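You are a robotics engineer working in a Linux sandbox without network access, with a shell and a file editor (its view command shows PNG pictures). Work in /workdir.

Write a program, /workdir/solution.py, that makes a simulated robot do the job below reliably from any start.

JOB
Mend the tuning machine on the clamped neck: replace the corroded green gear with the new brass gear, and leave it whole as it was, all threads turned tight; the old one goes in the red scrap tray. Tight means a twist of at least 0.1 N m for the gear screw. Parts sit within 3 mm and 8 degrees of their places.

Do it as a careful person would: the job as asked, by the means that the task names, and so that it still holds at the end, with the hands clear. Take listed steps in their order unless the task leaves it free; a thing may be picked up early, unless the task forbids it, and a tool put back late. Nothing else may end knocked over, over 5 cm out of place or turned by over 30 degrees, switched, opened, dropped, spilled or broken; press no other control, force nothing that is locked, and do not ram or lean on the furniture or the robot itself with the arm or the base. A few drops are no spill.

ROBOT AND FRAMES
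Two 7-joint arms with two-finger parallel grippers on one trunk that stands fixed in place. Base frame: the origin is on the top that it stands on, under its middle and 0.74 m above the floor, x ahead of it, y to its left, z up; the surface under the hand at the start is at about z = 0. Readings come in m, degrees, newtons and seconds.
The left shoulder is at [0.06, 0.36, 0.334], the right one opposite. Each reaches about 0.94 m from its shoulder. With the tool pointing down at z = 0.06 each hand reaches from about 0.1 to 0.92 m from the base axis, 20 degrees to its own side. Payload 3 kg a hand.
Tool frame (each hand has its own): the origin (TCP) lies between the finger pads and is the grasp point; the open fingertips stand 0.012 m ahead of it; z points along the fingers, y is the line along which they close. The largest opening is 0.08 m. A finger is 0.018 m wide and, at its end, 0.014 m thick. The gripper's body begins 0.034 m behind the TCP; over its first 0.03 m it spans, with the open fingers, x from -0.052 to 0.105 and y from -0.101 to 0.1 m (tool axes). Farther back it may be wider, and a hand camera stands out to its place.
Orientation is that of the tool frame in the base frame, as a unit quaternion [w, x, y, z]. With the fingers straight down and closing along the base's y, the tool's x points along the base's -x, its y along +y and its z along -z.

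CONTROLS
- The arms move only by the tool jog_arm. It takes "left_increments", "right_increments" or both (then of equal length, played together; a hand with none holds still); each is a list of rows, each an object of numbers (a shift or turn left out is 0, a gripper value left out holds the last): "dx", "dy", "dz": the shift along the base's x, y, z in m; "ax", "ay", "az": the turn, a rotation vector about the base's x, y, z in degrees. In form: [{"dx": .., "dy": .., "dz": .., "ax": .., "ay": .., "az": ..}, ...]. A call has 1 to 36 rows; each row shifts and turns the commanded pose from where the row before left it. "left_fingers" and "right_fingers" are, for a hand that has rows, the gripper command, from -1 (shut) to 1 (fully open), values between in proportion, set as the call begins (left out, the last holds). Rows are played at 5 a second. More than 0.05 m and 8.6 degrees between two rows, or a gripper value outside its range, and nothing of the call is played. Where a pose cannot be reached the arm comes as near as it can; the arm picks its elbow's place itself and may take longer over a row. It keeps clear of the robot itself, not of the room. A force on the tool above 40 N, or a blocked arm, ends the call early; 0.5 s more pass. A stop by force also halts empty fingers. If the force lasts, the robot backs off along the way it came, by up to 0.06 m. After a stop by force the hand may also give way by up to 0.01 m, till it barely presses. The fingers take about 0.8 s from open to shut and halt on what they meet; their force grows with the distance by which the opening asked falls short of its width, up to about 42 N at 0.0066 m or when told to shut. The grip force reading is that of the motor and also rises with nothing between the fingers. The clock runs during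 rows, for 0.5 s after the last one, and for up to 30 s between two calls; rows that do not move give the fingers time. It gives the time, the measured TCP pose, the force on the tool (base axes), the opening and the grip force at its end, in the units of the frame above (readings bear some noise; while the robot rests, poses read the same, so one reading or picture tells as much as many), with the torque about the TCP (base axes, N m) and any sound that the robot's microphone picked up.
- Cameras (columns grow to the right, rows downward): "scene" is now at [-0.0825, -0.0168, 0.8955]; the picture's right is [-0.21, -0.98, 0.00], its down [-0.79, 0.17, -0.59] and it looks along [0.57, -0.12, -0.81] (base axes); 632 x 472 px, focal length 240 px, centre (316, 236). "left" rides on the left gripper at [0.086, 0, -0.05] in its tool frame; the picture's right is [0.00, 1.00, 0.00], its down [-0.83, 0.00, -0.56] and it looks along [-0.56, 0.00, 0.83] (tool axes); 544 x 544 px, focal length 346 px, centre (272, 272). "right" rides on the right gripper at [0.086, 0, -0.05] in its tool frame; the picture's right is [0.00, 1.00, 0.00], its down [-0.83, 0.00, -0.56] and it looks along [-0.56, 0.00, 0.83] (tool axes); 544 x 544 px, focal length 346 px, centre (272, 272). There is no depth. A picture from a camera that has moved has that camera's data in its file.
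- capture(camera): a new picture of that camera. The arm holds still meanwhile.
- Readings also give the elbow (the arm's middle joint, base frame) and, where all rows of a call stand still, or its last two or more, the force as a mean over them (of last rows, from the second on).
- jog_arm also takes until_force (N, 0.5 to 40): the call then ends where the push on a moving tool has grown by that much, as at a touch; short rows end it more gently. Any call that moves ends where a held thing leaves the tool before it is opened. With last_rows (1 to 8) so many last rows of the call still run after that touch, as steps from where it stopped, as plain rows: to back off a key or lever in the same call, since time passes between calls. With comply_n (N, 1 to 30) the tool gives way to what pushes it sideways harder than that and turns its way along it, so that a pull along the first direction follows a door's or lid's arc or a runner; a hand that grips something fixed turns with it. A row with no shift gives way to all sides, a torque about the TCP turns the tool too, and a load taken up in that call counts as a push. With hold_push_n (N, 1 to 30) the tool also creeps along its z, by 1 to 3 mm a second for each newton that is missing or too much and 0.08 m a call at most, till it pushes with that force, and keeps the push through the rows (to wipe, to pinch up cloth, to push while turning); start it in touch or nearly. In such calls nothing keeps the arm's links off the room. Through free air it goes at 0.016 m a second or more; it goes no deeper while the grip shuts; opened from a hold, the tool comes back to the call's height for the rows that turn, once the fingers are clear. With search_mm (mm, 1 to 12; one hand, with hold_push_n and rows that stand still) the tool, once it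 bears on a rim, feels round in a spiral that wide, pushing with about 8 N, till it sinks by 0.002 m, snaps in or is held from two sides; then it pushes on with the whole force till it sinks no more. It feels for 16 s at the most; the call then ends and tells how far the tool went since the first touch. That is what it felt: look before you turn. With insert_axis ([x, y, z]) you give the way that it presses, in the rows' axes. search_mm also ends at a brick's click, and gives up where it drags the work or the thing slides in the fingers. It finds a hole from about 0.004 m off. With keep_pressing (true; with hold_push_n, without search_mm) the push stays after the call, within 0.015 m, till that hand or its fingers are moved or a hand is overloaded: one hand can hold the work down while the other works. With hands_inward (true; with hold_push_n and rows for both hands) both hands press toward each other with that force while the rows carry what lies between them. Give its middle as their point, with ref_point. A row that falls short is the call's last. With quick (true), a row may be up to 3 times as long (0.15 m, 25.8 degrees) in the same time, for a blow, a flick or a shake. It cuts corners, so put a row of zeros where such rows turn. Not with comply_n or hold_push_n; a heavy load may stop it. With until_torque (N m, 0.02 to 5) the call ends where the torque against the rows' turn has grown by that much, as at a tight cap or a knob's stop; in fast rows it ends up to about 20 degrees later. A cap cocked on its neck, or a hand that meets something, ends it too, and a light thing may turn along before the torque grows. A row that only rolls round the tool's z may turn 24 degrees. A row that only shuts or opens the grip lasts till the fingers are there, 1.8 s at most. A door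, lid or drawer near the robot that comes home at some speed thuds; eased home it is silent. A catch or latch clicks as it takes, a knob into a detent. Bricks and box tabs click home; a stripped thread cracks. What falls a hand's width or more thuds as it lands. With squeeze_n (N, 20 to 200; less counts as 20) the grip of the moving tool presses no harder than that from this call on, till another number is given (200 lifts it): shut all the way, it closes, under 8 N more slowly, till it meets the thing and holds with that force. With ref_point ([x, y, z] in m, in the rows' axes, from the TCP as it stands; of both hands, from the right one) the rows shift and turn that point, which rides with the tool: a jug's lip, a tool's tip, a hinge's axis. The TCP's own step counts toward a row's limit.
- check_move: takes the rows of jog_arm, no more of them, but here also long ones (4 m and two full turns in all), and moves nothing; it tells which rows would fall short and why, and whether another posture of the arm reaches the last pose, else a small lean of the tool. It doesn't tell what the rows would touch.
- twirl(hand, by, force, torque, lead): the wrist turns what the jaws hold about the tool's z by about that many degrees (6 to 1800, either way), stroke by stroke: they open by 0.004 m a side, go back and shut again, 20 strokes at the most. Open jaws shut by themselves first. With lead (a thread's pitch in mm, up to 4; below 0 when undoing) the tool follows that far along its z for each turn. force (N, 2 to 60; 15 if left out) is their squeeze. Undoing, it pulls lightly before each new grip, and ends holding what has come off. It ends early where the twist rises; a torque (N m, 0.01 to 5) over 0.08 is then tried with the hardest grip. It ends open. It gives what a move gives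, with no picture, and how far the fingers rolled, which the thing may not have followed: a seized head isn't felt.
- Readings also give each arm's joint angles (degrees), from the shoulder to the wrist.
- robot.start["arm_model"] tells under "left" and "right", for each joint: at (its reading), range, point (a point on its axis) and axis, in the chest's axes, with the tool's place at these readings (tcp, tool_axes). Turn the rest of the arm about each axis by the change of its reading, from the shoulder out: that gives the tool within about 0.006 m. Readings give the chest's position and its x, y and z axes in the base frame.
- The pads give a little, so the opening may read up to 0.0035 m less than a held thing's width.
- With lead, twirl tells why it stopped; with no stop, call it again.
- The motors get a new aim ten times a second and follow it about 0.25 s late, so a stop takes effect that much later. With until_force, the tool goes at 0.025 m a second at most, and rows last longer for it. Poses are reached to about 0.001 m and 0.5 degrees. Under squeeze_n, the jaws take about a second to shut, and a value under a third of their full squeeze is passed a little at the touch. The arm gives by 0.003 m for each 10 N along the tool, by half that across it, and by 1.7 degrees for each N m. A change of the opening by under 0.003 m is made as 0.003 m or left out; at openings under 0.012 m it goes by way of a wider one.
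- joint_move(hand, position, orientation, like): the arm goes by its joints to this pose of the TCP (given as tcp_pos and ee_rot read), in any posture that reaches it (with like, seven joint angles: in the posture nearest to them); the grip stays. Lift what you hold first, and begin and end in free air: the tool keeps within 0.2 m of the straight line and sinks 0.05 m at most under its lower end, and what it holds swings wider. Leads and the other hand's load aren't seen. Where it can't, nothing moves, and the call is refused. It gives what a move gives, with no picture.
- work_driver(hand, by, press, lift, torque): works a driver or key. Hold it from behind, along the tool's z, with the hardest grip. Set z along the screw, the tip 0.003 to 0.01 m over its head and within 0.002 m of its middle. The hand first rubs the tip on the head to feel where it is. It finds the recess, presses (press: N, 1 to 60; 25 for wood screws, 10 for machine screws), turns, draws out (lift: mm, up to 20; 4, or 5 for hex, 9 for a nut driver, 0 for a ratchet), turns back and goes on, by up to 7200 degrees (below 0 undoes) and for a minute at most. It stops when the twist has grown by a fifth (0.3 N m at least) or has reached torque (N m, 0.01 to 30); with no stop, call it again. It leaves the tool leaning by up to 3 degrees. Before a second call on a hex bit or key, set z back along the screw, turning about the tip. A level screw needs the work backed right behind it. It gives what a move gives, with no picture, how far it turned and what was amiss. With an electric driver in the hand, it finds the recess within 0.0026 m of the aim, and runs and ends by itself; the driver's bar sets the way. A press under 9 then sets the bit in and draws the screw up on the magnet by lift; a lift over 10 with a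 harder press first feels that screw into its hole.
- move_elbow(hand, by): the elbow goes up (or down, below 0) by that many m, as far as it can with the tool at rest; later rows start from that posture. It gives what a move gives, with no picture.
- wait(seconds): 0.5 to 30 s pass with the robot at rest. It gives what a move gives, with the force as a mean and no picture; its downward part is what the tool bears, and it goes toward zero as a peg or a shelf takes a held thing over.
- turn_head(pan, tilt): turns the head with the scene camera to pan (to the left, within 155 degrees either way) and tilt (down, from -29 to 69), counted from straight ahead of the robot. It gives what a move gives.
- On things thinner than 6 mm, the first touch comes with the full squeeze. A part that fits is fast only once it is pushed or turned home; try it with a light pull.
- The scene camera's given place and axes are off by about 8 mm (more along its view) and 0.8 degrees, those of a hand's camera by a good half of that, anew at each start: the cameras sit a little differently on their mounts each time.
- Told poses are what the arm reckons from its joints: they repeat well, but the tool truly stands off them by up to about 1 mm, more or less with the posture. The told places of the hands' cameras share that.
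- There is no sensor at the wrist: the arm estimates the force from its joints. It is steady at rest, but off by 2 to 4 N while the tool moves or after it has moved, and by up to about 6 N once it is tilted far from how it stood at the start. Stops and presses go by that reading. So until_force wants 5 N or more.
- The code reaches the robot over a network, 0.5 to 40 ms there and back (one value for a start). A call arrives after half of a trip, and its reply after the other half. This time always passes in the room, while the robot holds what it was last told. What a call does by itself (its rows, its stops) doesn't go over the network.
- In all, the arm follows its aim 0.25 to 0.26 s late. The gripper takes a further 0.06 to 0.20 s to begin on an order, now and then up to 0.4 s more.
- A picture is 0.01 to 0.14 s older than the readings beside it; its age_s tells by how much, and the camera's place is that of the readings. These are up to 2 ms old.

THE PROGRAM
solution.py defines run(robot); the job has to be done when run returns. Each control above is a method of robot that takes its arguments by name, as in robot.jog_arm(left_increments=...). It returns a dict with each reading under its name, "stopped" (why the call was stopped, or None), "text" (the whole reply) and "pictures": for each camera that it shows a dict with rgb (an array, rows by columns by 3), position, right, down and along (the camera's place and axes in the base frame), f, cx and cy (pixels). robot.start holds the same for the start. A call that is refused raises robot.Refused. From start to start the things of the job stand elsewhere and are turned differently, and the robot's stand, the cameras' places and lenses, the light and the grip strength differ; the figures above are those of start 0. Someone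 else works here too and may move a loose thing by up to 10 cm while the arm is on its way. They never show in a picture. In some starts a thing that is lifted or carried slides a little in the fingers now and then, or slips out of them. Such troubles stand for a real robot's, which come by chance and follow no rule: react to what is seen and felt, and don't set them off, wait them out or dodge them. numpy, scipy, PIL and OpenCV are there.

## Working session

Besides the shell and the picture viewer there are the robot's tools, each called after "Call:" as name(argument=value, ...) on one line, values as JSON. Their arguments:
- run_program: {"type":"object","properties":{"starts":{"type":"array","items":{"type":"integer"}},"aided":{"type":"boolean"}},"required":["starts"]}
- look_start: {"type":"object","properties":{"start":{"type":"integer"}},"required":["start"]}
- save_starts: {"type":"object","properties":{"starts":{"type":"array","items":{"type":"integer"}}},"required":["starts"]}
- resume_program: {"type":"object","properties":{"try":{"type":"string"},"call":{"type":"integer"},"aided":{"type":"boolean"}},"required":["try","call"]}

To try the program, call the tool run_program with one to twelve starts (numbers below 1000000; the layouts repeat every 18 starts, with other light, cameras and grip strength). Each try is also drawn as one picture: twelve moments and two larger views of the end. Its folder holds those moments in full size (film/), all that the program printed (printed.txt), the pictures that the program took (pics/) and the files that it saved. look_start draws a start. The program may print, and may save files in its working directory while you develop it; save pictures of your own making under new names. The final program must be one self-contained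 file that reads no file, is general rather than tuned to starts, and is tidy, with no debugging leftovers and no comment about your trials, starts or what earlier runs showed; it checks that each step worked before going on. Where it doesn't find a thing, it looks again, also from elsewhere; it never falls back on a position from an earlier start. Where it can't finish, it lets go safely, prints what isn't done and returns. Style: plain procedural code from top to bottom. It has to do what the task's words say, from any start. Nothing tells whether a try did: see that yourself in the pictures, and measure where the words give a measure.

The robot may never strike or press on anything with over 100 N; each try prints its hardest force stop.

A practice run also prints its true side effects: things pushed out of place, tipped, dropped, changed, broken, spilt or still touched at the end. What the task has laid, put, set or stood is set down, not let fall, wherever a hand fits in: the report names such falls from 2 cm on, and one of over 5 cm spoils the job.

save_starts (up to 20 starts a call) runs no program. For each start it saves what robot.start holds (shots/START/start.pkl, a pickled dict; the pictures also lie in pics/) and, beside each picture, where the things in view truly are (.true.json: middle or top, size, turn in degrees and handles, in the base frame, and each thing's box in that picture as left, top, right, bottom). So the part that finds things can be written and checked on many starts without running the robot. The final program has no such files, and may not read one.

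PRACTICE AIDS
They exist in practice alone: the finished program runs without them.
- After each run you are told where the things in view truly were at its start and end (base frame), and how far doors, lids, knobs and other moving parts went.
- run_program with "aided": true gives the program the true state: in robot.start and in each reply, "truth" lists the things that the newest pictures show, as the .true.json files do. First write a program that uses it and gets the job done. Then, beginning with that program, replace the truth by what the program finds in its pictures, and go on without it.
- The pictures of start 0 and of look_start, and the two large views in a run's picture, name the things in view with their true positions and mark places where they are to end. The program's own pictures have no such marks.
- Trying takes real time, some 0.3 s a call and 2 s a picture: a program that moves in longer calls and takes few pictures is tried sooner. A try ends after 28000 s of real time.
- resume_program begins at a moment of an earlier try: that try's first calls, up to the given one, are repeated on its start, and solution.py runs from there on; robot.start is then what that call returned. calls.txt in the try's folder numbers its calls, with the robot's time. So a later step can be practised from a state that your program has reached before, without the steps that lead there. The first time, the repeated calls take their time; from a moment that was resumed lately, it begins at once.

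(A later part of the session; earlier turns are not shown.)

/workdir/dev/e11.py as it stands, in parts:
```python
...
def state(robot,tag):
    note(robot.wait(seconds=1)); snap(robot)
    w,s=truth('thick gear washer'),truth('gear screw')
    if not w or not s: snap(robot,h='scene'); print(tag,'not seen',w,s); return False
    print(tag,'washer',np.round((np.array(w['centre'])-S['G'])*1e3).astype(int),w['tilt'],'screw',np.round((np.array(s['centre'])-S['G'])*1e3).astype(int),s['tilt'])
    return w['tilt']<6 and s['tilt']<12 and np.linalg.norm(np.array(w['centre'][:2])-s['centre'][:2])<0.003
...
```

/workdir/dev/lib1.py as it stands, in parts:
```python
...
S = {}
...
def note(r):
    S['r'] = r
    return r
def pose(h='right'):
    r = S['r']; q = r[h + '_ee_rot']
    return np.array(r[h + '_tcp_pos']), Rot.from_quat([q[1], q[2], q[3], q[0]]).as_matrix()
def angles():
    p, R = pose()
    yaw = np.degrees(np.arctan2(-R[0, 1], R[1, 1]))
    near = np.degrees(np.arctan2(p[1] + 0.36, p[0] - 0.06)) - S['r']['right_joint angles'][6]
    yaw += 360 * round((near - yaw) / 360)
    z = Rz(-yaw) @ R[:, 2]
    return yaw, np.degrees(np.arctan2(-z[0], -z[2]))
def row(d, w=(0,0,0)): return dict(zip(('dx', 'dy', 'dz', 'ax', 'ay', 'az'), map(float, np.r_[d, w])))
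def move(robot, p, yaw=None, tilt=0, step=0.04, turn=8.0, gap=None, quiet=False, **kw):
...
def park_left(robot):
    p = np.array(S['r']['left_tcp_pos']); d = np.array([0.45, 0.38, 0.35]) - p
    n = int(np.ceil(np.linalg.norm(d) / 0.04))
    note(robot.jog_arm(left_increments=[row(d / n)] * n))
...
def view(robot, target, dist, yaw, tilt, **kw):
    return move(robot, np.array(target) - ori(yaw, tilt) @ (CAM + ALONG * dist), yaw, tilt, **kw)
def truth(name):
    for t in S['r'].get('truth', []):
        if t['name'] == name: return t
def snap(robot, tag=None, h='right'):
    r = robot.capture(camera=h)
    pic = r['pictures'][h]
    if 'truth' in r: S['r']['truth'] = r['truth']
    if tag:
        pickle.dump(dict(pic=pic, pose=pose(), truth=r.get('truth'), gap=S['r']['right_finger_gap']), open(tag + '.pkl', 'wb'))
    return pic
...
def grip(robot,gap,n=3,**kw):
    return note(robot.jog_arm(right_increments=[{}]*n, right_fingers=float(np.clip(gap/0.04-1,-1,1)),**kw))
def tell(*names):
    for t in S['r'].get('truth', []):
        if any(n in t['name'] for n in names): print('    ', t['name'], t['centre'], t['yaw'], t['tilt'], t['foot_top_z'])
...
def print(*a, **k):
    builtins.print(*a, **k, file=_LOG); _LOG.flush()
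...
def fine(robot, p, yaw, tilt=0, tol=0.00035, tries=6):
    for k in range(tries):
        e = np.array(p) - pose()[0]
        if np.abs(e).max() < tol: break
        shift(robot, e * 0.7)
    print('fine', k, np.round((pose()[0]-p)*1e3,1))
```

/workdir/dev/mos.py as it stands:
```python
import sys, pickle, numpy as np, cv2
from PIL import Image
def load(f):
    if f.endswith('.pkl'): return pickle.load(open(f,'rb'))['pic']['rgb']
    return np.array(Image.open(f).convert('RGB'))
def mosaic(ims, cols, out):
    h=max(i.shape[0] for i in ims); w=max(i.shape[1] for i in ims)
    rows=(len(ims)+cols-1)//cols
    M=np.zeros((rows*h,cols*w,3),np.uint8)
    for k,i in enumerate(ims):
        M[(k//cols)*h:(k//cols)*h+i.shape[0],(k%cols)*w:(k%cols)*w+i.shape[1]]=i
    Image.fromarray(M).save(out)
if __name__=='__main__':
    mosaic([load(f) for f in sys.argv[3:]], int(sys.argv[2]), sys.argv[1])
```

```bash
cd /workdir && for s in 1 2 3 5 7 10 14 19 20; do echo == $s; grep -v "^fine\|^at\|^(np" runs/015_start$s/log.txt | sed -e 's/tcp_pos.*finger_gap/gap/' -e 's/; the commanded.*//' -e 's/gear screw//' | cut -c1-190 | awk '!seen[$0]++' | head -24; done
```

```text
== 1
clock: 32.3 | gap: 0.0173 | grasp_force: 0.1 | fingers rolled: 360.0 | strokes: 3
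      [0.629, -0.105, 0.071] 155.0 0 [0.065, 0.078]
clock: 49.9 | gap: 0.0 | grasp_force: 24.3 | stops so far: 1, the hardest at 40 N | stopped: the force on the tool passed its limit at 40 N (the readings are from after the stop)
      [0.629, -0.105, 0.071] 154.0 0 [0.065, 0.078]
clock: 51.9 | gap: 0.0 | grasp_force: 24.4 | stops so far: 1, the hardest at 40 N | fingers rolled: 0.0 | strokes: 0 | stopped: the jaws are shut, and hold nothing
loose washer [ 0  0 72] 0 screw [ 0  0 71] 0
spot [-0.15  0.1   0.  ]
stopped stopped in row 1 (right hand): the force on the tool passed its limit at 40 N (the readings are from after the stop)
SLIP at [ 0.  0. 88.] washer [ 0  0 72] 0 screw [ 0  0 71] 0
stopped stopped in row 1 (right hand): the held thing left the tool
SLIP at [ 0.  1. 95.] washer [ 0  0 72] 0 screw [ 0  0 71] 0
SLIP at [-0. -0. 95.] washer [ 0  0 72] 0 screw [ 0  0 71] 0
SLIP at [-1.  1. 94.] washer [ 0  0 72] 0 screw [ 0  0 71] 0
stopped stopped in row 3 (right hand): the held thing left the tool
SLIP at [-25.  17.  96.] washer [ 0  0 72] 0 screw [ 0  0 71] 0
SLIP at [ 0. -0. 88.] washer [ 0  0 72] 0 screw [ 0  0 71] 0
SLIP at [-1. -1. 94.] washer [ 0  0 72] 0 screw [ 0  0 71] 0
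SLIP at [ 1. -0. 96.] washer [ 0  0 72] 0 screw [ 0  0 71] 0
SLIP at [ 0. -1. 88.] washer [ 0  0 72] 0 screw [ 0  0 71] 0
== 2
clock: 28.0 | gap: 0.0173 | grasp_force: 0.0 | fingers rolled: 360.0 | strokes: 3
      [0.629, -0.105, 0.071] 162.0 0 [0.065, 0.078]
clock: 58.5 | gap: 0.0173 | grasp_force: 0.0 | fingers rolled: 360.0 | strokes: 3
      [0.629, -0.105, 0.071] 159.0 0 [0.065, 0.078]
clock: 122.4 | gap: 0.0163 | grasp_force: 0.0 | fingers rolled: -1030.0 | strokes: 6
      [0.629, -0.105, 0.074] 105.0 0 [0.067, 0.08]
clock: 164.2 | gap: 0.0091 | grasp_force: 22.4 | fingers rolled: -570.0 | strokes: 4 | stopped: it has come off its thread and is still held
      [0.63, -0.106, 0.081] -45.0 2 [0.075, 0.088]
loose washer [ 0  0 72] 0 screw [ 0  0 75] 0
spot [-0.19  0.1   0.  ]
post h0.092 off[-1.8 -1.8  0. ] washer [ 1  0 72] 0 screw [ 2  1 75] 31
== 3
clock: 33.8 | gap: 0.0172 | grasp_force: 0.1 | fingers rolled: 360.0 | strokes: 3
      [0.629, -0.105, 0.071] 151.0 0 [0.065, 0.078]
clock: 81.1 | gap: 0.0163 | grasp_force: 0.1 | fingers rolled: 240.0 | strokes: 5 | stopped: the twist at the wrist rose to the torque asked for
      [0.629, -0.105, 0.071] 146.0 0 [0.065, 0.078]
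clock: 151.1 | gap: 0.0172 | grasp_force: 0.2 | fingers rolled: -941.0 | strokes: 7
      [0.629, -0.105, 0.074] -50.0 0 [0.067, 0.08]
clock: 166.8 | gap: 0.001 | grasp_force: 0.0 | fingers rolled: -180.0 | strokes: 2 | stopped: the grip shut on nothing
      [0.629, -0.105, 0.074] 122.0 0 [0.068, 0.081]
loose washer [ 0  0 72] 0 screw [ 0  0 74] 0
spot [-0.15  0.1   0.  ]
stopped stopped in row 1 (right hand): the force on the tool passed its limit at 40 N (the readings are from after the stop)
SLIP at [-0. -1. 93.] washer [ 0  0 72] 0 screw [ 0  0 74] 0
stopped stopped in row 1 (right hand): the held thing left the tool
SLIP at [ -1.   0. 103.] washer [-1 -1 72] 0 screw [ 0  0 74] 0
SLIP at [ -2.   0. 104.] washer [ 0  0 72] 0 screw [ 0  0 74] 0
SLIP at [ -1.   2. 106.] washer [-1 -1 72] 0 screw [ 0  0 74] 0
stopped stopped in row 2 (right hand): the force on the tool passed its limit at 40 N (the readings are from after the stop)
SLIP at [ 0. -1. 91.] washer [-1  0 72] 0 screw [ 0  0 74] 0
SLIP at [ 0.  0. 90.] washer [ 0  1 72] 0 screw [ 0  0 74] 0
stopped stopped in row 3 (right hand): the held thing left the tool
SLIP at [-29.  20.  97.] washer [-1  0 72] 0 screw [ 0  0 74] 0
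SLIP at [-0.  0. 90.] washer [ 1  0 72] 0 screw [ 0  0 74] 0
SLIP at [-27.  18.  98.] washer [-1  0 72] 0 screw [ 0  0 74] 0
SLIP at [ 0. -0. 90.] washer [ 0  0 72] 0 screw [ 0  0 74] 0
== 5
clock: 29.1 | gap: 0.0167 | grasp_force: 0.1 | fingers rolled: 360.0 | strokes: 3
      [0.629, -0.105, 0.071] 147.0 0 [0.065, 0.078]
clock: 75.7 | gap: 0.016 | grasp_force: 0.0 | fingers rolled: 247.0 | strokes: 5 | stopped: the twist at the wrist rose to the torque asked for
      [0.629, -0.105, 0.071] 143.0 0 [0.065, 0.078]
clock: 145.8 | gap: 0.0163 | grasp_force: 0.2 | fingers rolled: -891.0 | strokes: 7
      [0.629, -0.105, 0.074] -51.0 0 [0.067, 0.08]
clock: 201.3 | gap: 0.0091 | grasp_force: 22.5 | fingers rolled: -720.0 | strokes: 5 | stopped: it has come off its thread and is still held
      [0.629, -0.105, 0.08] -49.0 1 [0.074, 0.087]
loose washer [ 0  0 72] 0 screw [ 0  0 75] 0
spot [-0.21  0.01  0.  ]
post h0.096 off[-0.3  0.7  0. ] washer [ 0  0 72] 0 screw [ 0  0 75] 0
post h0.092 off[ 0.8 -0.4  0. ] washer [-1  0 72] 0 screw [ 0  0 75] 0
stopped stopped in row 1 (right hand): the held thing left the tool
SLIP at [ -1.   1. 104.] washer [ 0 -1 72] 0 screw [ 0  0 75] 0
stopped stopped in row 1 (right hand): the force on the tool passed its limit at 40 N (the readings are from after the stop)
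SLIP at [-1. -2. 92.] washer [ 1  0 72] 0 screw [ 0  0 75] 0
stopped stopped in row 2 (right hand): the force on the tool passed its limit at 40 N (the readings are from after the stop)
SLIP at [-1. -2. 92.] washer [ 0  0 72] 0 screw [ 0  0 75] 0
stopped stopped in row 2 (right hand): the force on the tool passed its limit at 45 N (the readings are from after the stop)
SLIP at [-1. -2. 93.] washer [-1  0 72] 0 screw [ 0  0 75] 0
SLIP at [-1. -2. 91.] washer [ 1  0 72] 0 screw [ 0  0 75] 0
SLIP at [-0. -1. 91.] washer [ 0 -1 72] 0 screw [ 0  0 75] 0
stopped stopped in row 3 (right hand): the held thing left the tool
SLIP at [-35.   1.  97.] washer [ 0 -1 72] 0 screw [ 0  0 75] 0
== 7
clock: 34.2 | gap: 0.0172 | grasp_force: 0.0 | fingers rolled: 360.0 | strokes: 3
      [0.629, -0.055, 0.071] 151.0 0 [0.065, 0.078]
clock: 59.4 | gap: 0.0161 | grasp_force: 0.1 | fingers rolled: 66.0 | strokes: 2 | stopped: the twist at the wrist rose to the torque asked for
      [0.629, -0.055, 0.071] 150.0 0 [0.065, 0.078]
clock: 126.9 | gap: 0.017 | grasp_force: 0.1 | fingers rolled: -619.0 | strokes: 7
      [0.629, -0.055, 0.071] -172.0 0 [0.065, 0.078]
clock: 197.2 | gap: 0.017 | grasp_force: 0.1 | fingers rolled: -890.0 | strokes: 6
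      [0.629, -0.055, 0.074] 0.0 0 [0.067, 0.08]
clock: 252.9 | gap: 0.0091 | grasp_force: 23.3 | fingers rolled: -720.0 | strokes: 5 | stopped: it has come off its thread and is still held
      [0.629, -0.055, 0.081] 1.0 0 [0.074, 0.088]
loose washer [ 0  0 72] 0 screw [ 0  0 75] 0
spot [-0.21 -0.02  0.  ]
post h0.092 off[-1.5 -0.2  0. ] washer [ 0  1 72] 0 screw [ 0  0 75] 0
post h0.089 off[-0.6  0.6  0. ] washer [-1  0 72] 0 screw [ 0  0 75] 0
post h0.096 off[-0.1  0.7  0. ] washer [ 0  1 72] 0 screw [ 0  0 75] 0
post h0.089 off[-0.5  2.4  0. ] washer [ 0  0 72] 0 screw [ 0  0 75] 0
table h0.03 v0.05 washer [-210  -19    2] 0 screw [-210  -19    7] 0
table h0.05 v0.0 washer [-210  -20    2] 0 screw [-210  -20    7] 0
table h0.05 v0.2 washer [-209  -32    2] 0 screw [-207  -35    6] 43
== 10
clock: 31.6 | gap: 0.0169 | grasp_force: 0.1 | fingers rolled: 360.0 | strokes: 3
      [0.629, -0.105, 0.071] 141.0 0 [0.065, 0.078]
clock: 53.7 | gap: 0.0158 | grasp_force: 0.1 | fingers rolled: 17.0 | strokes: 2 | stopped: the twist at the wrist rose to the torque asked for
      [0.629, -0.105, 0.071] 140.0 0 [0.065, 0.078]
clock: 123.4 | gap: 0.0162 | grasp_force: 0.0 | fingers rolled: -901.0 | strokes: 7
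      [0.629, -0.105, 0.074] -44.0 0 [0.067, 0.08]
clock: 179.9 | gap: 0.0092 | grasp_force: 24.5 | fingers rolled: -720.0 | strokes: 5 | stopped: it has come off its thread and is still held
      [0.629, -0.105, 0.081] -42.0 2 [0.074, 0.087]
loose washer [ 0  0 72] 0 screw [ 0  0 75] 0
spot [-0.21  0.1   0.  ]
post h0.096 off[0.3 1.7 0. ] washer [ 0  1 72] 0 screw [ 0  0 75] 0
post h0.092 off[1.5 0.5 0. ] washer [ 0  1 72] 0 screw [ 0  0 75] 0
post h0.096 off[-1.9 -0.2  0. ] washer [-1  0 72] 0 screw [ 0  0 75] 0
post h0.092 off[ 1.6 -0.3  0. ] washer [ 0  0 72] 0 screw [ 0  0 75] 0
table h0.05 v0.0 washer [-210  100    2] 0 screw [-210  100    7] 0
table h0.03 v0.05 washer [-210   95    2] 0 screw [-210   95    7] 0
table h0.03 v0.2 washer [-210   96    2] 0 screw [-210   97    7] 0
table h0.05 v0.0 washer [-210   99    2] 0 screw [-211  100    7] 0
table h0.095 v0.1 washer [-210  102    2] 0 screw [-210  101    7] 0
table h0.07 v0.1 washer [-211   97    2] 0 screw [-211   98    7] 0
table h0.03 v0.2 washer [-209   88    2] 0 screw [-209   88    7] 0
table h0.05 v0.0 washer [-209  100    2] 0 screw [-208  100    7] 0
== 14
clock: 31.4 | gap: 0.017 | grasp_force: 0.0 | fingers rolled: 360.0 | strokes: 3
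      [0.629, -0.105, 0.071] 157.0 0 [0.065, 0.078]
clock: 61.3 | gap: 0.0162 | grasp_force: 0.1 | fingers rolled: 360.0 | strokes: 3
      [0.629, -0.105, 0.071] 154.0 0 [0.065, 0.078]
clock: 83.6 | gap: 0.0 | grasp_force: 22.7 | stops so far: 1, the hardest at 40 N | stopped: the force on the tool passed its limit at 40 N (the readings are from after the stop)
loose washer [ 0  0 72] 0 screw [ 0  0 71] 0
spot [-0.15 -0.02  0.  ]
stopped stopped in row 1 (right hand): the held thing left the tool
SLIP at [ -1.   0. 104.] washer [ 0  0 72] 0 screw [ 0  0 71] 0
stopped stopped in row 1 (right hand): the force on the tool passed its limit at 40 N (the readings are from after the stop)
SLIP at [ 0. -1. 88.] washer [ 0  0 72] 0 screw [ 0  0 71] 0
SLIP at [-1.  0. 95.] washer [ 0  0 72] 0 screw [ 0  0 71] 0
SLIP at [-0.  0. 95.] washer [ 0  0 72] 0 screw [ 0  0 71] 0
SLIP at [ 0. -0. 88.] washer [ 0  0 72] 0 screw [ 0  0 71] 0
SLIP at [ 0. -1. 95.] washer [ 0  0 72] 0 screw [ 0  0 71] 0
SLIP at [-1.  1. 95.] washer [ 0  0 72] 0 screw [ 0  0 71] 0
== 19
clock: 34.3 | gap: 0.0173 | grasp_force: 0.0 | fingers rolled: 360.0 | strokes: 3
      [0.629, -0.105, 0.071] 156.0 0 [0.065, 0.078]
clock: 66.8 | gap: 0.0163 | grasp_force: 0.0 | fingers rolled: 360.0 | strokes: 3
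      [0.629, -0.105, 0.071] 152.0 0 [0.065, 0.078]
clock: 130.7 | gap: 0.0173 | grasp_force: 0.0 | fingers rolled: -1030.0 | strokes: 6
      [0.629, -0.105, 0.074] 104.0 0 [0.067, 0.08]
clock: 173.0 | gap: 0.0091 | grasp_force: 25.3 | fingers rolled: -570.0 | strokes: 4 | stopped: it has come off its thread and is still held
      [0.629, -0.105, 0.081] -43.0 1 [0.074, 0.088]
loose washer [ 0  0 72] 0 screw [ 0  0 75] 0
spot [-0.15  0.1   0.  ]
post h0.089 off[-1.6  1.4  0. ] washer [-1  0 72] 0 screw [ 0  0 75] 0
stopped stopped in row 1 (right hand): the force on the tool passed its limit at 40 N (the readings are from after the stop)
SLIP at [ 0. -1. 92.] washer [ 0  0 72] 0 screw [ 0  0 75] 0
post h0.089 off[-0.9  0.7  0. ] washer [-1  0 72] 0 screw [-1 -3 77] 53
== 20
clock: 32.6 | gap: 0.0168 | grasp_force: 0.1 | fingers rolled: 360.0 | strokes: 3
      [0.629, -0.105, 0.071] 140.0 0 [0.065, 0.078]
clock: 54.5 | gap: 0.016 | grasp_force: 0.1 | fingers rolled: 18.0 | strokes: 2 | stopped: the twist at the wrist rose to the torque asked for
clock: 124.3 | gap: 0.0162 | grasp_force: 0.0 | fingers rolled: -891.0 | strokes: 7
      [0.629, -0.105, 0.074] -53.0 0 [0.067, 0.08]
clock: 179.4 | gap: 0.009 | grasp_force: 25.1 | fingers rolled: -720.0 | strokes: 5 | stopped: it has come off its thread and is still held
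      [0.629, -0.106, 0.08] -49.0 1 [0.073, 0.087]
loose washer [ 0  0 72] 0 screw [ 0  0 75] 0
spot [-0.19  0.1   0.  ]
post h0.096 off[0.3 0.8 0. ] washer [ 0  1 72] 0 screw [ 0  0 75] 0
post h0.096 off[ 0.5 -1.   0. ] washer [ 0  1 72] 0 screw [ 0  0 75] 0
post h0.096 off[0.7 0.7 0. ] washer [-1  0 72] 0 screw [ 0  0 75] 0
post h0.092 off[0.7 1.1 0. ] washer [ 0  0 72] 0 screw [ 0  0 75] 0
table h0.07 v0.2 washer [-191   78    2] 0 screw [-191   79    7] 0
table h0.07 v0.05 washer [-189   97    2] 0 screw [-189   96    7] 0
table h0.05 v0.1 washer [-190  102    2] 0 screw [-192  104    7] 50
```

```bash
cd /workdir && cat > dev/e12.py <<'E'
def C(n): return np.array(truth(n)['centre'])
def run(robot):
    note(robot.start); park_left(robot); snap(robot,h='scene')
    G=np.array([0.6287,-0.1055,0]); D=np.array([0.294,-0.196,0]); out=[]
    p=pose()[0]; move(robot,[p[0],p[1]+0.1,0.35],0); move(robot,D+[0,0,0.22],0,gap=0.06)
    for k in range(3):
        move(robot,D+[0,0,0.14],0,gap=0.06); fine(robot,D+[0,0,0.138],0); grip(robot,0,n=6)
        try:
            move(robot,D+[0,0,0.24],0,step=0.025); break
        except RuntimeError: grip(robot,0.06); move(robot,D+[0,0,0.22],0)
    move(robot,G+[0,0,0.24],0); move(robot,G+[0,0,0.218],90); snap(robot,'t0'); tell('screw')
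    print('rest',[note(robot.wait(seconds=0.5))['right_wrist_torque'][2] for k in range(8)])
    def sweep(tag,d,n,**kw):
        for k in range(n):
            r=note(robot.jog_arm(right_increments=[row((0,0,0),(0,0,d))],**kw)); t=truth('gear screw'); v=truth('green cross screwdriver')
            out.append((tag,d,angles()[0],t and t['yaw'],v and v['yaw'],r['right_wrist_torque'][2],r['right_force'][2],r['right_tcp_pos'][2]))
    sweep('air',-3,20); sweep('air',3,20)
    e=C('green cross screwdriver')-pose()[0]; e[2]=0
    fine(robot,G+[0,0,0.218]-e,90)
    move(robot,G+[0,0,0.203]-e,90,step=0.002,until_force=8); tell('screw'); snap(robot,'t1')
    for rep in range(3):
        sweep('in',-3,22); sweep('in',3,22)
    pickle.dump(out,open('sweep.pkl','wb')); print(S['r']['right_grasp_force'])
E
cat dev/lib1.py dev/e12.py > solution.py
```

```text
(no output)
```

Call:
run_program(starts=[17,10,20], aided=true)

```text
start 17: the program ran to its end; ended at 149 s after 194 calls; force stops 0; side effects: tm driver is still touched; picture: runs/016_start17/film.png
truly, at the start (base frame, m): new brass gear middle [0.422, -0.13, 0.004], turned 55.0 degrees; thick gear washer middle [0.629, -0.105, 0.072], turned 180.0 degrees; gear screw middle [0.629, -0.105, 0.071], turned -180.0 degrees; corroded green gear middle [0.629, -0.105, 0.066], turned 180.0 degrees; tray top [0.523, -0.031, 0.004], turned -70.0 degrees; leaflet middle [0.405, -0.405, 0.133], turned 173.0 degrees; red scrap tray middle [0.523, -0.031, 0.011], turned -70.0 degrees; green cross screwdriver middle [0.294, -0.196, 0.082], turned -180.0 degrees
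truly, at the end (base frame, m): new brass gear middle [0.422, -0.13, 0.004], turned 55.0 degrees; thick gear washer middle [0.629, -0.105, 0.072], turned 178.0 degrees; gear screw middle [0.629, -0.105, 0.071], turned 175.0 degrees; corroded green gear middle [0.629, -0.105, 0.066], turned 179.0 degrees; tray top [0.523, -0.031, 0.004], turned -70.0 degrees; green cross screwdriver middle [0.629, -0.105, 0.152], turned -90.0 degrees; red scrap tray middle [0.523, -0.031, 0.011], turned -70.0 degrees; leaflet middle [0.405, -0.405, 0.133], turned 173.0 degrees

start 10: the program ran to its end; ended at 160 s after 199 calls; force stops 0; side effects: tm driver is still touched; picture: runs/016_start10/film.png
truly, at the start (base frame, m): new brass gear middle [0.45, -0.111, 0.004], turned -108.0 degrees; thick gear washer middle [0.629, -0.105, 0.072], turned 180.0 degrees; gear screw middle [0.629, -0.105, 0.071], turned -180.0 degrees; corroded green gear middle [0.629, -0.105, 0.066], turned 180.0 degrees; tray top [0.559, -0.082, 0.004], turned 2.0 degrees; leaflet middle [0.4, -0.375, 0.133], turned -178.0 degrees; green cross screwdriver middle [0.294, -0.196, 0.082], turned -180.0 degrees; red scrap tray middle [0.559, -0.082, 0.011], turned 2.0 degrees
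truly, at the end (base frame, m): new brass gear middle [0.45, -0.111, 0.004], turned -108.0 degrees; thick gear washer middle [0.629, -0.105, 0.072], turned 177.0 degrees; gear screw middle [0.629, -0.105, 0.071], turned 175.0 degrees; corroded green gear middle [0.629, -0.105, 0.066], turned 179.0 degrees; tray top [0.559, -0.082, 0.004], turned 2.0 degrees; green cross screwdriver middle [0.629, -0.105, 0.152], turned -90.0 degrees; red scrap tray middle [0.559, -0.082, 0.011], turned 2.0 degrees; leaflet middle [0.4, -0.375, 0.133], turned -178.0 degrees

start 20: the program ran to its end; ended at 168 s after 212 calls; force stops 0; side effects: tm driver is still touched; picture: runs/016_start20/film.png
truly, at the start (base frame, m): new brass gear middle [0.412, -0.12, 0.004], turned -79.0 degrees; thick gear washer middle [0.629, -0.105, 0.072], turned 180.0 degrees; gear screw middle [0.629, -0.105, 0.071], turned -180.0 degrees; corroded green gear middle [0.629, -0.105, 0.066], turned 180.0 degrees; tray top [0.549, -0.138, 0.004], turned 63.0 degrees; leaflet middle [0.396, -0.371, 0.133], turned -178.0 degrees; green cross screwdriver middle [0.294, -0.196, 0.082], turned -180.0 degrees; red scrap tray middle [0.549, -0.138, 0.011], turned 63.0 degrees
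truly, at the end (base frame, m): new brass gear middle [0.412, -0.12, 0.004], turned -79.0 degrees; thick gear washer middle [0.629, -0.105, 0.072], turned 180.0 degrees; gear screw middle [0.629, -0.105, 0.071], turned -180.0 degrees; corroded green gear middle [0.629, -0.105, 0.066], turned 180.0 degrees; tray top [0.549, -0.138, 0.004], turned 63.0 degrees; green cross screwdriver middle [0.629, -0.107, 0.155], turned -84.0 degrees; red scrap tray middle [0.549, -0.138, 0.011], turned 63.0 degrees; leaflet middle [0.396, -0.371, 0.133], turned -178.0 degrees
```

```bash
cd /workdir && grep -h "^rest" runs/016_*/log.txt; python - <<'E'
import pickle,numpy as np
import matplotlib
E
python - <<'E'
import pickle,numpy as np
for s in (17,10):
    o=pickle.load(open(f'/workdir/runs/016_start{s}/sweep.pkl','rb'))
    air=[np.mean([x[5] for x in o if x[0]=='air' and x[1]==d]) for d in (-3,3)]
    print(s,'air',air,np.std([x[5] for x in o if x[0]=='air']))
    I=[x for x in o if x[0]=='in']
    A=np.array([[x[2],(x[3]%360)-180,x[4],x[5],x[6],x[7]] for x in I]).reshape(3,44,6)
    for k in range(0,44,2): print(k, np.round(A[:,k,0],0),A[:,k,1],A[:,k,2],'T %.2f'%(A[:,k:k+2,3].mean()-np.mean(air)),np.round(A[:,k,4].mean(),1),np.round(A[:,k,5].mean(),4))
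E
```

```text
rest [-0.12, -0.12, -0.12, -0.12, -0.12, -0.12, -0.12, -0.12]
rest [0.14, 0.12, 0.15, 0.16, 0.13, 0.12, 0.14, 0.18]
rest [-0.05, -0.05, -0.05, -0.05, -0.05, -0.05, -0.05, -0.05]
17 air [np.float64(0.0905), np.float64(0.10550000000000001)] 0.08376156636548769
0 [87. 87. 87.] [ 0. -5. -5.] [-93. -93. -93.] T 0.01 -1.1 0.2091
2 [82. 82. 81.] [-3. -5. -5.] [-98. -98. -99.] T 0.08 -0.7 0.209
4 [75. 76. 75.] [-9. -8. -9.] [-105. -104. -104.] T 0.15 -0.7 0.209
6 [69. 70. 70.] [-15. -14. -15.] [-111. -110. -110.] T 0.13 -1.2 0.209
8 [64. 64. 64.] [-21. -20. -21.] [-116. -116. -116.] T 0.15 -1.5 0.2089
10 [57. 58. 57.] [-27. -26. -27.] [-122. -122. -123.] T 0.09 -1.6 0.2089
12 [52. 52. 51.] [-33. -32. -33.] [-128. -128. -129.] T 0.19 -1.2 0.2089
14 [46. 46. 46.] [-38. -38. -39.] [-134. -134. -134.] T 0.28 -1.7 0.2089
16 [40. 40. 39.] [-44. -44. -45.] [-140. -140. -141.] T 0.23 -1.2 0.2089
18 [33. 33. 33.] [-50. -51. -51.] [-146. -146. -147.] T 0.30 -0.7 0.2089
20 [27. 27. 27.] [-57. -57. -57.] [-153. -153. -153.] T 0.29 -0.4 0.2089
22 [27. 27. 27.] [-60. -60. -60.] [-153. -153. -153.] T -0.01 -1.3 0.2089
24 [33. 33. 33.] [-60. -60. -60.] [-147. -147. -147.] T -0.04 -0.9 0.2089
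26 [39. 39. 39.] [-57. -56. -57.] [-141. -141. -141.] T -0.19 -1.4 0.2089
28 [45. 45. 45.] [-50. -51. -51.] [-135. -135. -135.] T -0.17 -1.0 0.2089
30 [52. 51. 51.] [-44. -45. -44.] [-128. -129. -129.] T -0.13 -1.6 0.2089
32 [57. 57. 57.] [-38. -38. -39.] [-123. -123. -123.] T -0.14 -1.3 0.2089
34 [63. 63. 63.] [-32. -33. -32.] [-117. -117. -117.] T -0.12 -1.3 0.2089
36 [69. 69. 69.] [-26. -26. -27.] [-111. -111. -111.] T -0.06 -1.2 0.2089
38 [75. 75. 75.] [-20. -20. -20.] [-104. -105. -105.] T -0.05 -1.3 0.209
40 [82. 81. 81.] [-14. -14. -14.] [-98. -99. -99.] T -0.05 -1.5 0.2091
42 [88. 87. 87.] [-8. -8. -8.] [-92. -93. -93.] T -0.03 -1.6 0.2091
10 air [np.float64(-0.09450000000000001), np.float64(-0.08299999999999999)] 0.05754074643241952
0 [87. 87. 87.] [ 0. -5. -5.] [-93. -93. -93.] T 0.02 0.8 0.2091
2 [81. 81. 81.] [-3. -5. -5.] [-99. -99. -99.] T 0.06 0.9 0.2091
4 [75. 75. 75.] [-9. -9. -9.] [-105. -105. -105.] T 0.09 1.3 0.2091
6 [69. 69. 69.] [-15. -15. -15.] [-111. -111. -111.] T 0.15 0.8 0.2091
8 [63. 63. 63.] [-21. -21. -21.] [-117. -117. -117.] T 0.15 0.5 0.2091
10 [57. 57. 57.] [-27. -27. -27.] [-123. -123. -123.] T 0.16 1.3 0.2091
12 [51. 51. 51.] [-33. -33. -33.] [-129. -129. -129.] T 0.22 0.2 0.2091
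14 [45. 45. 45.] [-39. -39. -39.] [-135. -135. -135.] T 0.23 0.6 0.2091
16 [39. 39. 39.] [-45. -45. -45.] [-141. -141. -141.] T 0.26 0.4 0.2091
18 [33. 33. 33.] [-51. -51. -51.] [-147. -147. -147.] T 0.32 0.7 0.2091
20 [27. 27. 27.] [-57. -57. -57.] [-153. -153. -153.] T 0.26 0.8 0.2091
22 [27. 27. 27.] [-60. -60. -60.] [-153. -153. -153.] T 0.02 0.8 0.2091
24 [33. 33. 33.] [-60. -60. -60.] [-147. -147. -147.] T -0.04 0.9 0.2091
26 [39. 39. 39.] [-57. -57. -57.] [-141. -141. -141.] T -0.20 1.2 0.2091
28 [45. 45. 45.] [-51. -51. -51.] [-135. -135. -135.] T -0.12 0.3 0.2091
30 [51. 51. 51.] [-45. -44. -45.] [-129. -129. -129.] T -0.14 0.7 0.2091
32 [57. 57. 57.] [-39. -39. -38.] [-123. -123. -123.] T -0.12 0.9 0.2091
34 [63. 63. 63.] [-33. -33. -33.] [-117. -117. -117.] T -0.06 0.8 0.2091
36 [69. 69. 69.] [-27. -27. -26.] [-111. -111. -111.] T -0.10 0.6 0.2091
38 [75. 75. 75.] [-21. -21. -20.] [-105. -105. -105.] T -0.01 1.3 0.2091
40 [81. 81. 81.] [-15. -15. -14.] [-99. -99. -99.] T -0.03 0.4 0.2092
42 [87. 87. 87.] [-9. -8. -9.] [-93. -93. -93.] T -0.04 0.6 0.2092Traceback (most recent call last):
  File "<stdin>", line 2, in <module>
ModuleNotFoundError: No module named 'matplotlib'
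```

```bash
cd /workdir && python - <<'E'
import sys; sys.path.insert(0,'dev')
from mos import *
fs=['008_start1/g1','008_start1/g2','008_start1/g3','008_start1/g4','008_start1/g5','008_start1/g6','010_start1/a1','010_start1/a2','010_start1/a3','010_start1/a4','010_start1/a6','010_start1/a8']
ims=[cv2.resize(load('runs/'+f+'.pkl')[270:470,177:377],None,fx=2,fy=2,interpolation=cv2.INTER_CUBIC) for f in fs]
mosaic(ims,4,'/tmp/m1.png')
import json
for s in range(18):
    st=pickle.load(open(f'shots/{s}/start.pkl','rb')); p=st['pictures']['right']
    print(s,st['right_tcp_pos'],st['right_ee_rot'],st['left_tcp_pos'],round(p['f']),p['cx'],p['cy'],p['rgb'].shape)
E
```

```text
0 [0.3654, -0.3939, 0.3407] [0.001, 0.001, 1.0, 0.002] [0.6091, 0.0635, 0.3175] 346 272.0 272.0 (544, 544, 3)
1 [0.5319, -0.391, 0.3712] [0.0, 0.0, 1.0, 0.0] [0.5541, 0.0797, 0.3187] 346 272.0 272.0 (544, 544, 3)
2 [0.5262, -0.3352, 0.318] [-0.001, 0.0, 1.0, 0.001] [0.6033, 0.1679, 0.3481] 346 272.0 272.0 (544, 544, 3)
3 [0.4897, -0.3874, 0.3086] [0.0, 0.0, 1.0, 0.0] [0.6753, 0.159, 0.3518] 346 272.0 272.0 (544, 544, 3)
4 [0.485, -0.3331, 0.3785] [0.001, -0.001, 1.0, -0.001] [0.5405, 0.1268, 0.3554] 346 272.0 272.0 (544, 544, 3)
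5 [0.4694, -0.3334, 0.3289] [-0.001, 0.0, 1.0, 0.0] [0.5558, 0.1124, 0.318] 346 272.0 272.0 (544, 544, 3)
6 [0.3841, -0.506, 0.3012] [0.0, 0.0, 1.0, 0.0] [0.6275, 0.0232, 0.2993] 346 272.0 272.0 (544, 544, 3)
7 [0.5824, -0.2968, 0.3339] [0.0, 0.0, 1.0, 0.0] [0.5551, 0.178, 0.3245] 346 272.0 272.0 (544, 544, 3)
8 [0.5178, -0.3221, 0.3463] [-0.001, 0.001, 1.0, 0.0] [0.6396, 0.1736, 0.3526] 346 272.0 272.0 (544, 544, 3)
9 [0.5299, -0.2779, 0.3802] [0.0, -0.001, 1.0, 0.0] [0.5293, 0.1833, 0.3307] 346 272.0 272.0 (544, 544, 3)
10 [0.4572, -0.3365, 0.3496] [0.0, 0.0, 1.0, 0.0] [0.6332, 0.1612, 0.3261] 346 272.0 272.0 (544, 544, 3)
11 [0.6059, -0.3117, 0.3331] [0.0, 0.0, 1.0, 0.0] [0.5414, 0.2211, 0.3639] 346 272.0 272.0 (544, 544, 3)
12 [0.4854, -0.3498, 0.3741] [0.0, 0.0, 1.0, -0.001] [0.6086, 0.1731, 0.2976] 346 272.0 272.0 (544, 544, 3)
13 [0.5387, -0.3249, 0.306] [0.0, 0.0, 1.0, 0.0] [0.6274, 0.1289, 0.3603] 346 272.0 272.0 (544, 544, 3)
14 [0.4879, -0.3137, 0.3585] [0.0, 0.0, 1.0, 0.0] [0.6225, 0.1118, 0.2856] 346 272.0 272.0 (544, 544, 3)
15 [0.5229, -0.2766, 0.3363] [0.0, 0.001, 1.0, 0.0] [0.5942, 0.1798, 0.2818] 346 272.0 272.0 (544, 544, 3)
16 [0.4964, -0.2593, 0.2861] [0.0, 0.0, 1.0, 0.0] [0.5658, 0.2016, 0.3649] 346 272.0 272.0 (544, 544, 3)
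17 [0.484, -0.3637, 0.3754] [-0.001, -0.001, 1.0, -0.001] [0.5875, 0.1307, 0.286] 346 272.0 272.0 (544, 544, 3)
```

View /tmp/m1.png

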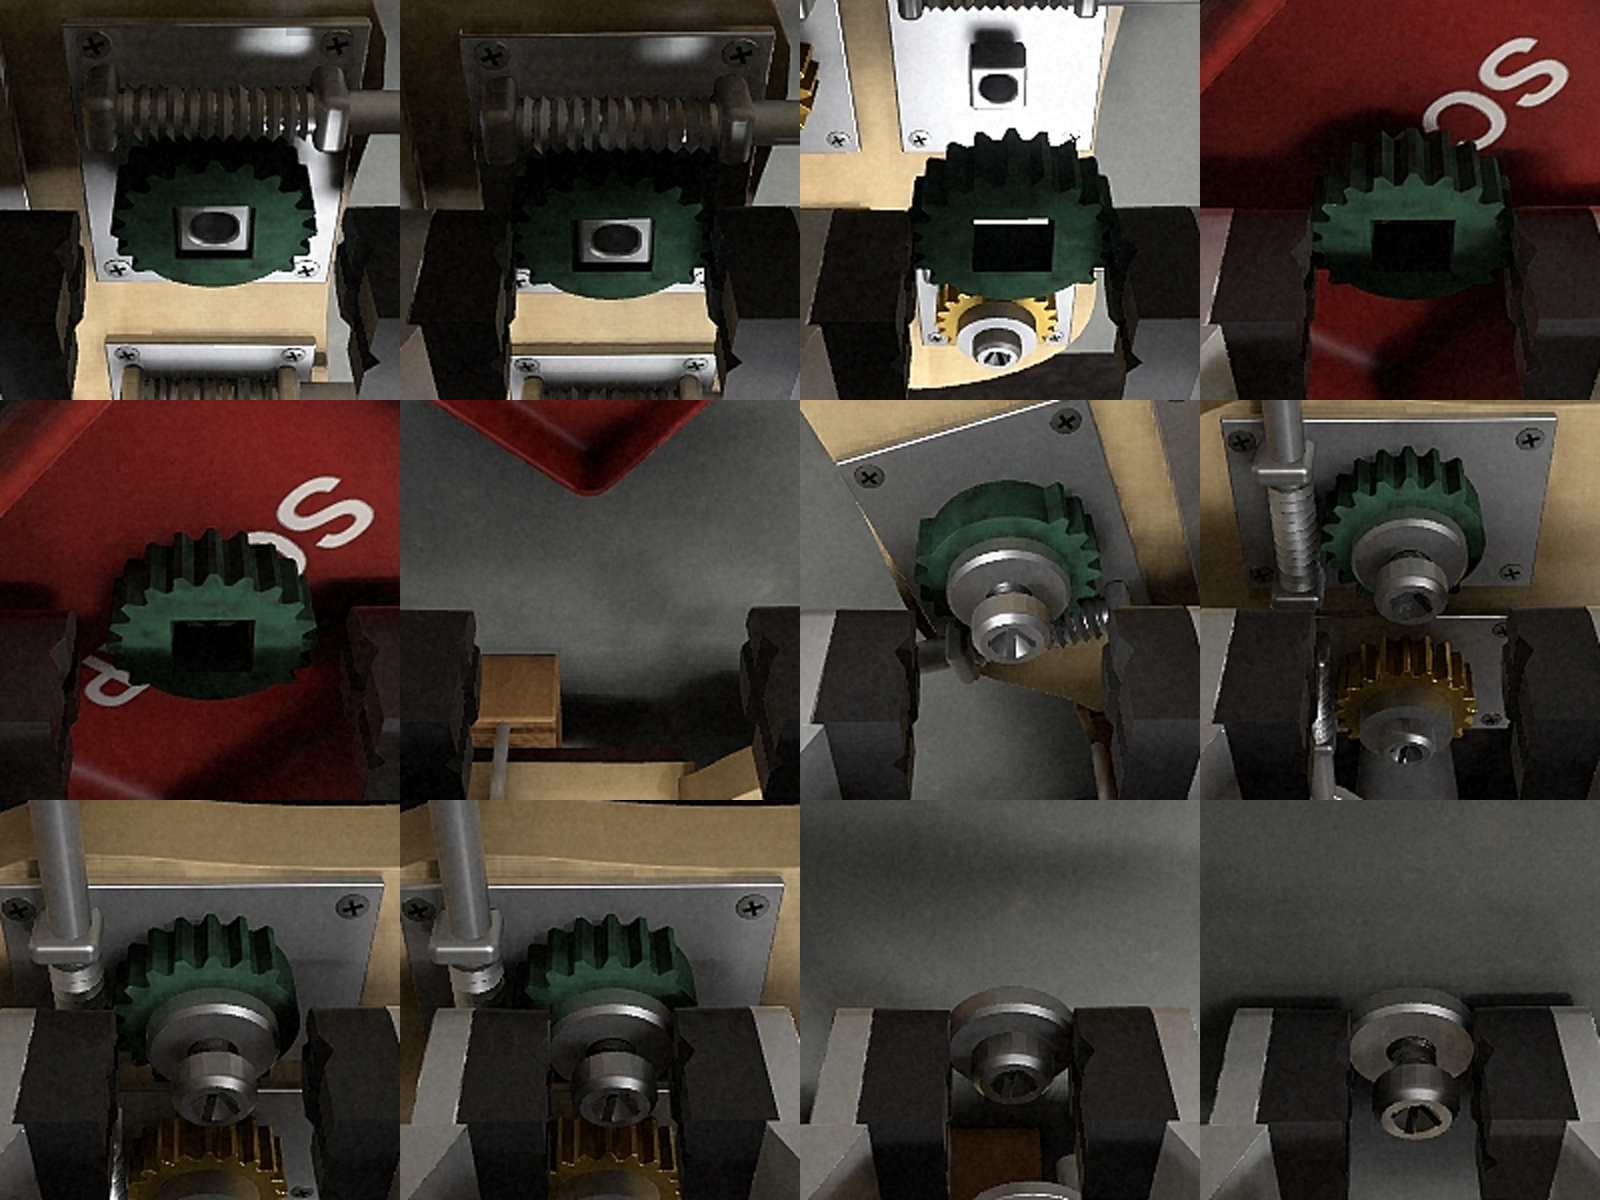

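```bash
cd /workdir && cat > dev/e13.py <<'E'
def C(n): return np.array(truth(n)['centre'])
def run(robot):
    note(robot.start); park_left(robot)
    p=pose()[0]; move(robot,[p[0],p[1],0.34],0)
    view(robot,[0.5,-0.14,0],0.41,0,34.3); snap(robot,'s0')
    G=C('corroded green gear'); G[2]=0
    view(robot,G+[-0.28,-0.12,0],0.41,0,34.3); snap(robot,'s1')
    view(robot,G+[-0.16,-0.12,0],0.41,0,34.3); snap(robot,'s2')
    view(robot,G+[-0.15,0.0,0],0.27,0,34.3); snap(robot,'s3')
    view(robot,G+[0,0,0.07],0.15,0,34.3); snap(robot,'c0')
    k=1
    for yaw,h in ((-50,0.12),(0,0.16),(20,0.11),(90,0.11),(90,0.16),(160,0.11),(190,0.15)):
        move(robot,G+[0,0,h],yaw,0); snap(robot,f'c{k}'); k+=1
    r=robot.check_move(right_increments=[row((-0.05,0,0.05),(0,-34,0)),row((0.6,0,0))]); print({a:b for a,b in r.items() if a!='truth'})
    view(robot,G+[0,0,0.07],0.15,180,34.3); snap(robot,'c8')
    view(robot,G+[0,0,0.07],0.15,90,34.3); snap(robot,'c9')
    move(robot,G+[0,0,0.15],90,0)
    move(robot,G+[0,0,0.10],90,0,gap=0.0); move(robot,G+[0,0,0.085],90,0,step=0.002,until_force=5); print('touch',pose()[0],S['r']['right_force'])
    move(robot,G+[0,0,0.15],90,0)
E
cat dev/lib1.py dev/e13.py > solution.py
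```

```text
(no output)
```

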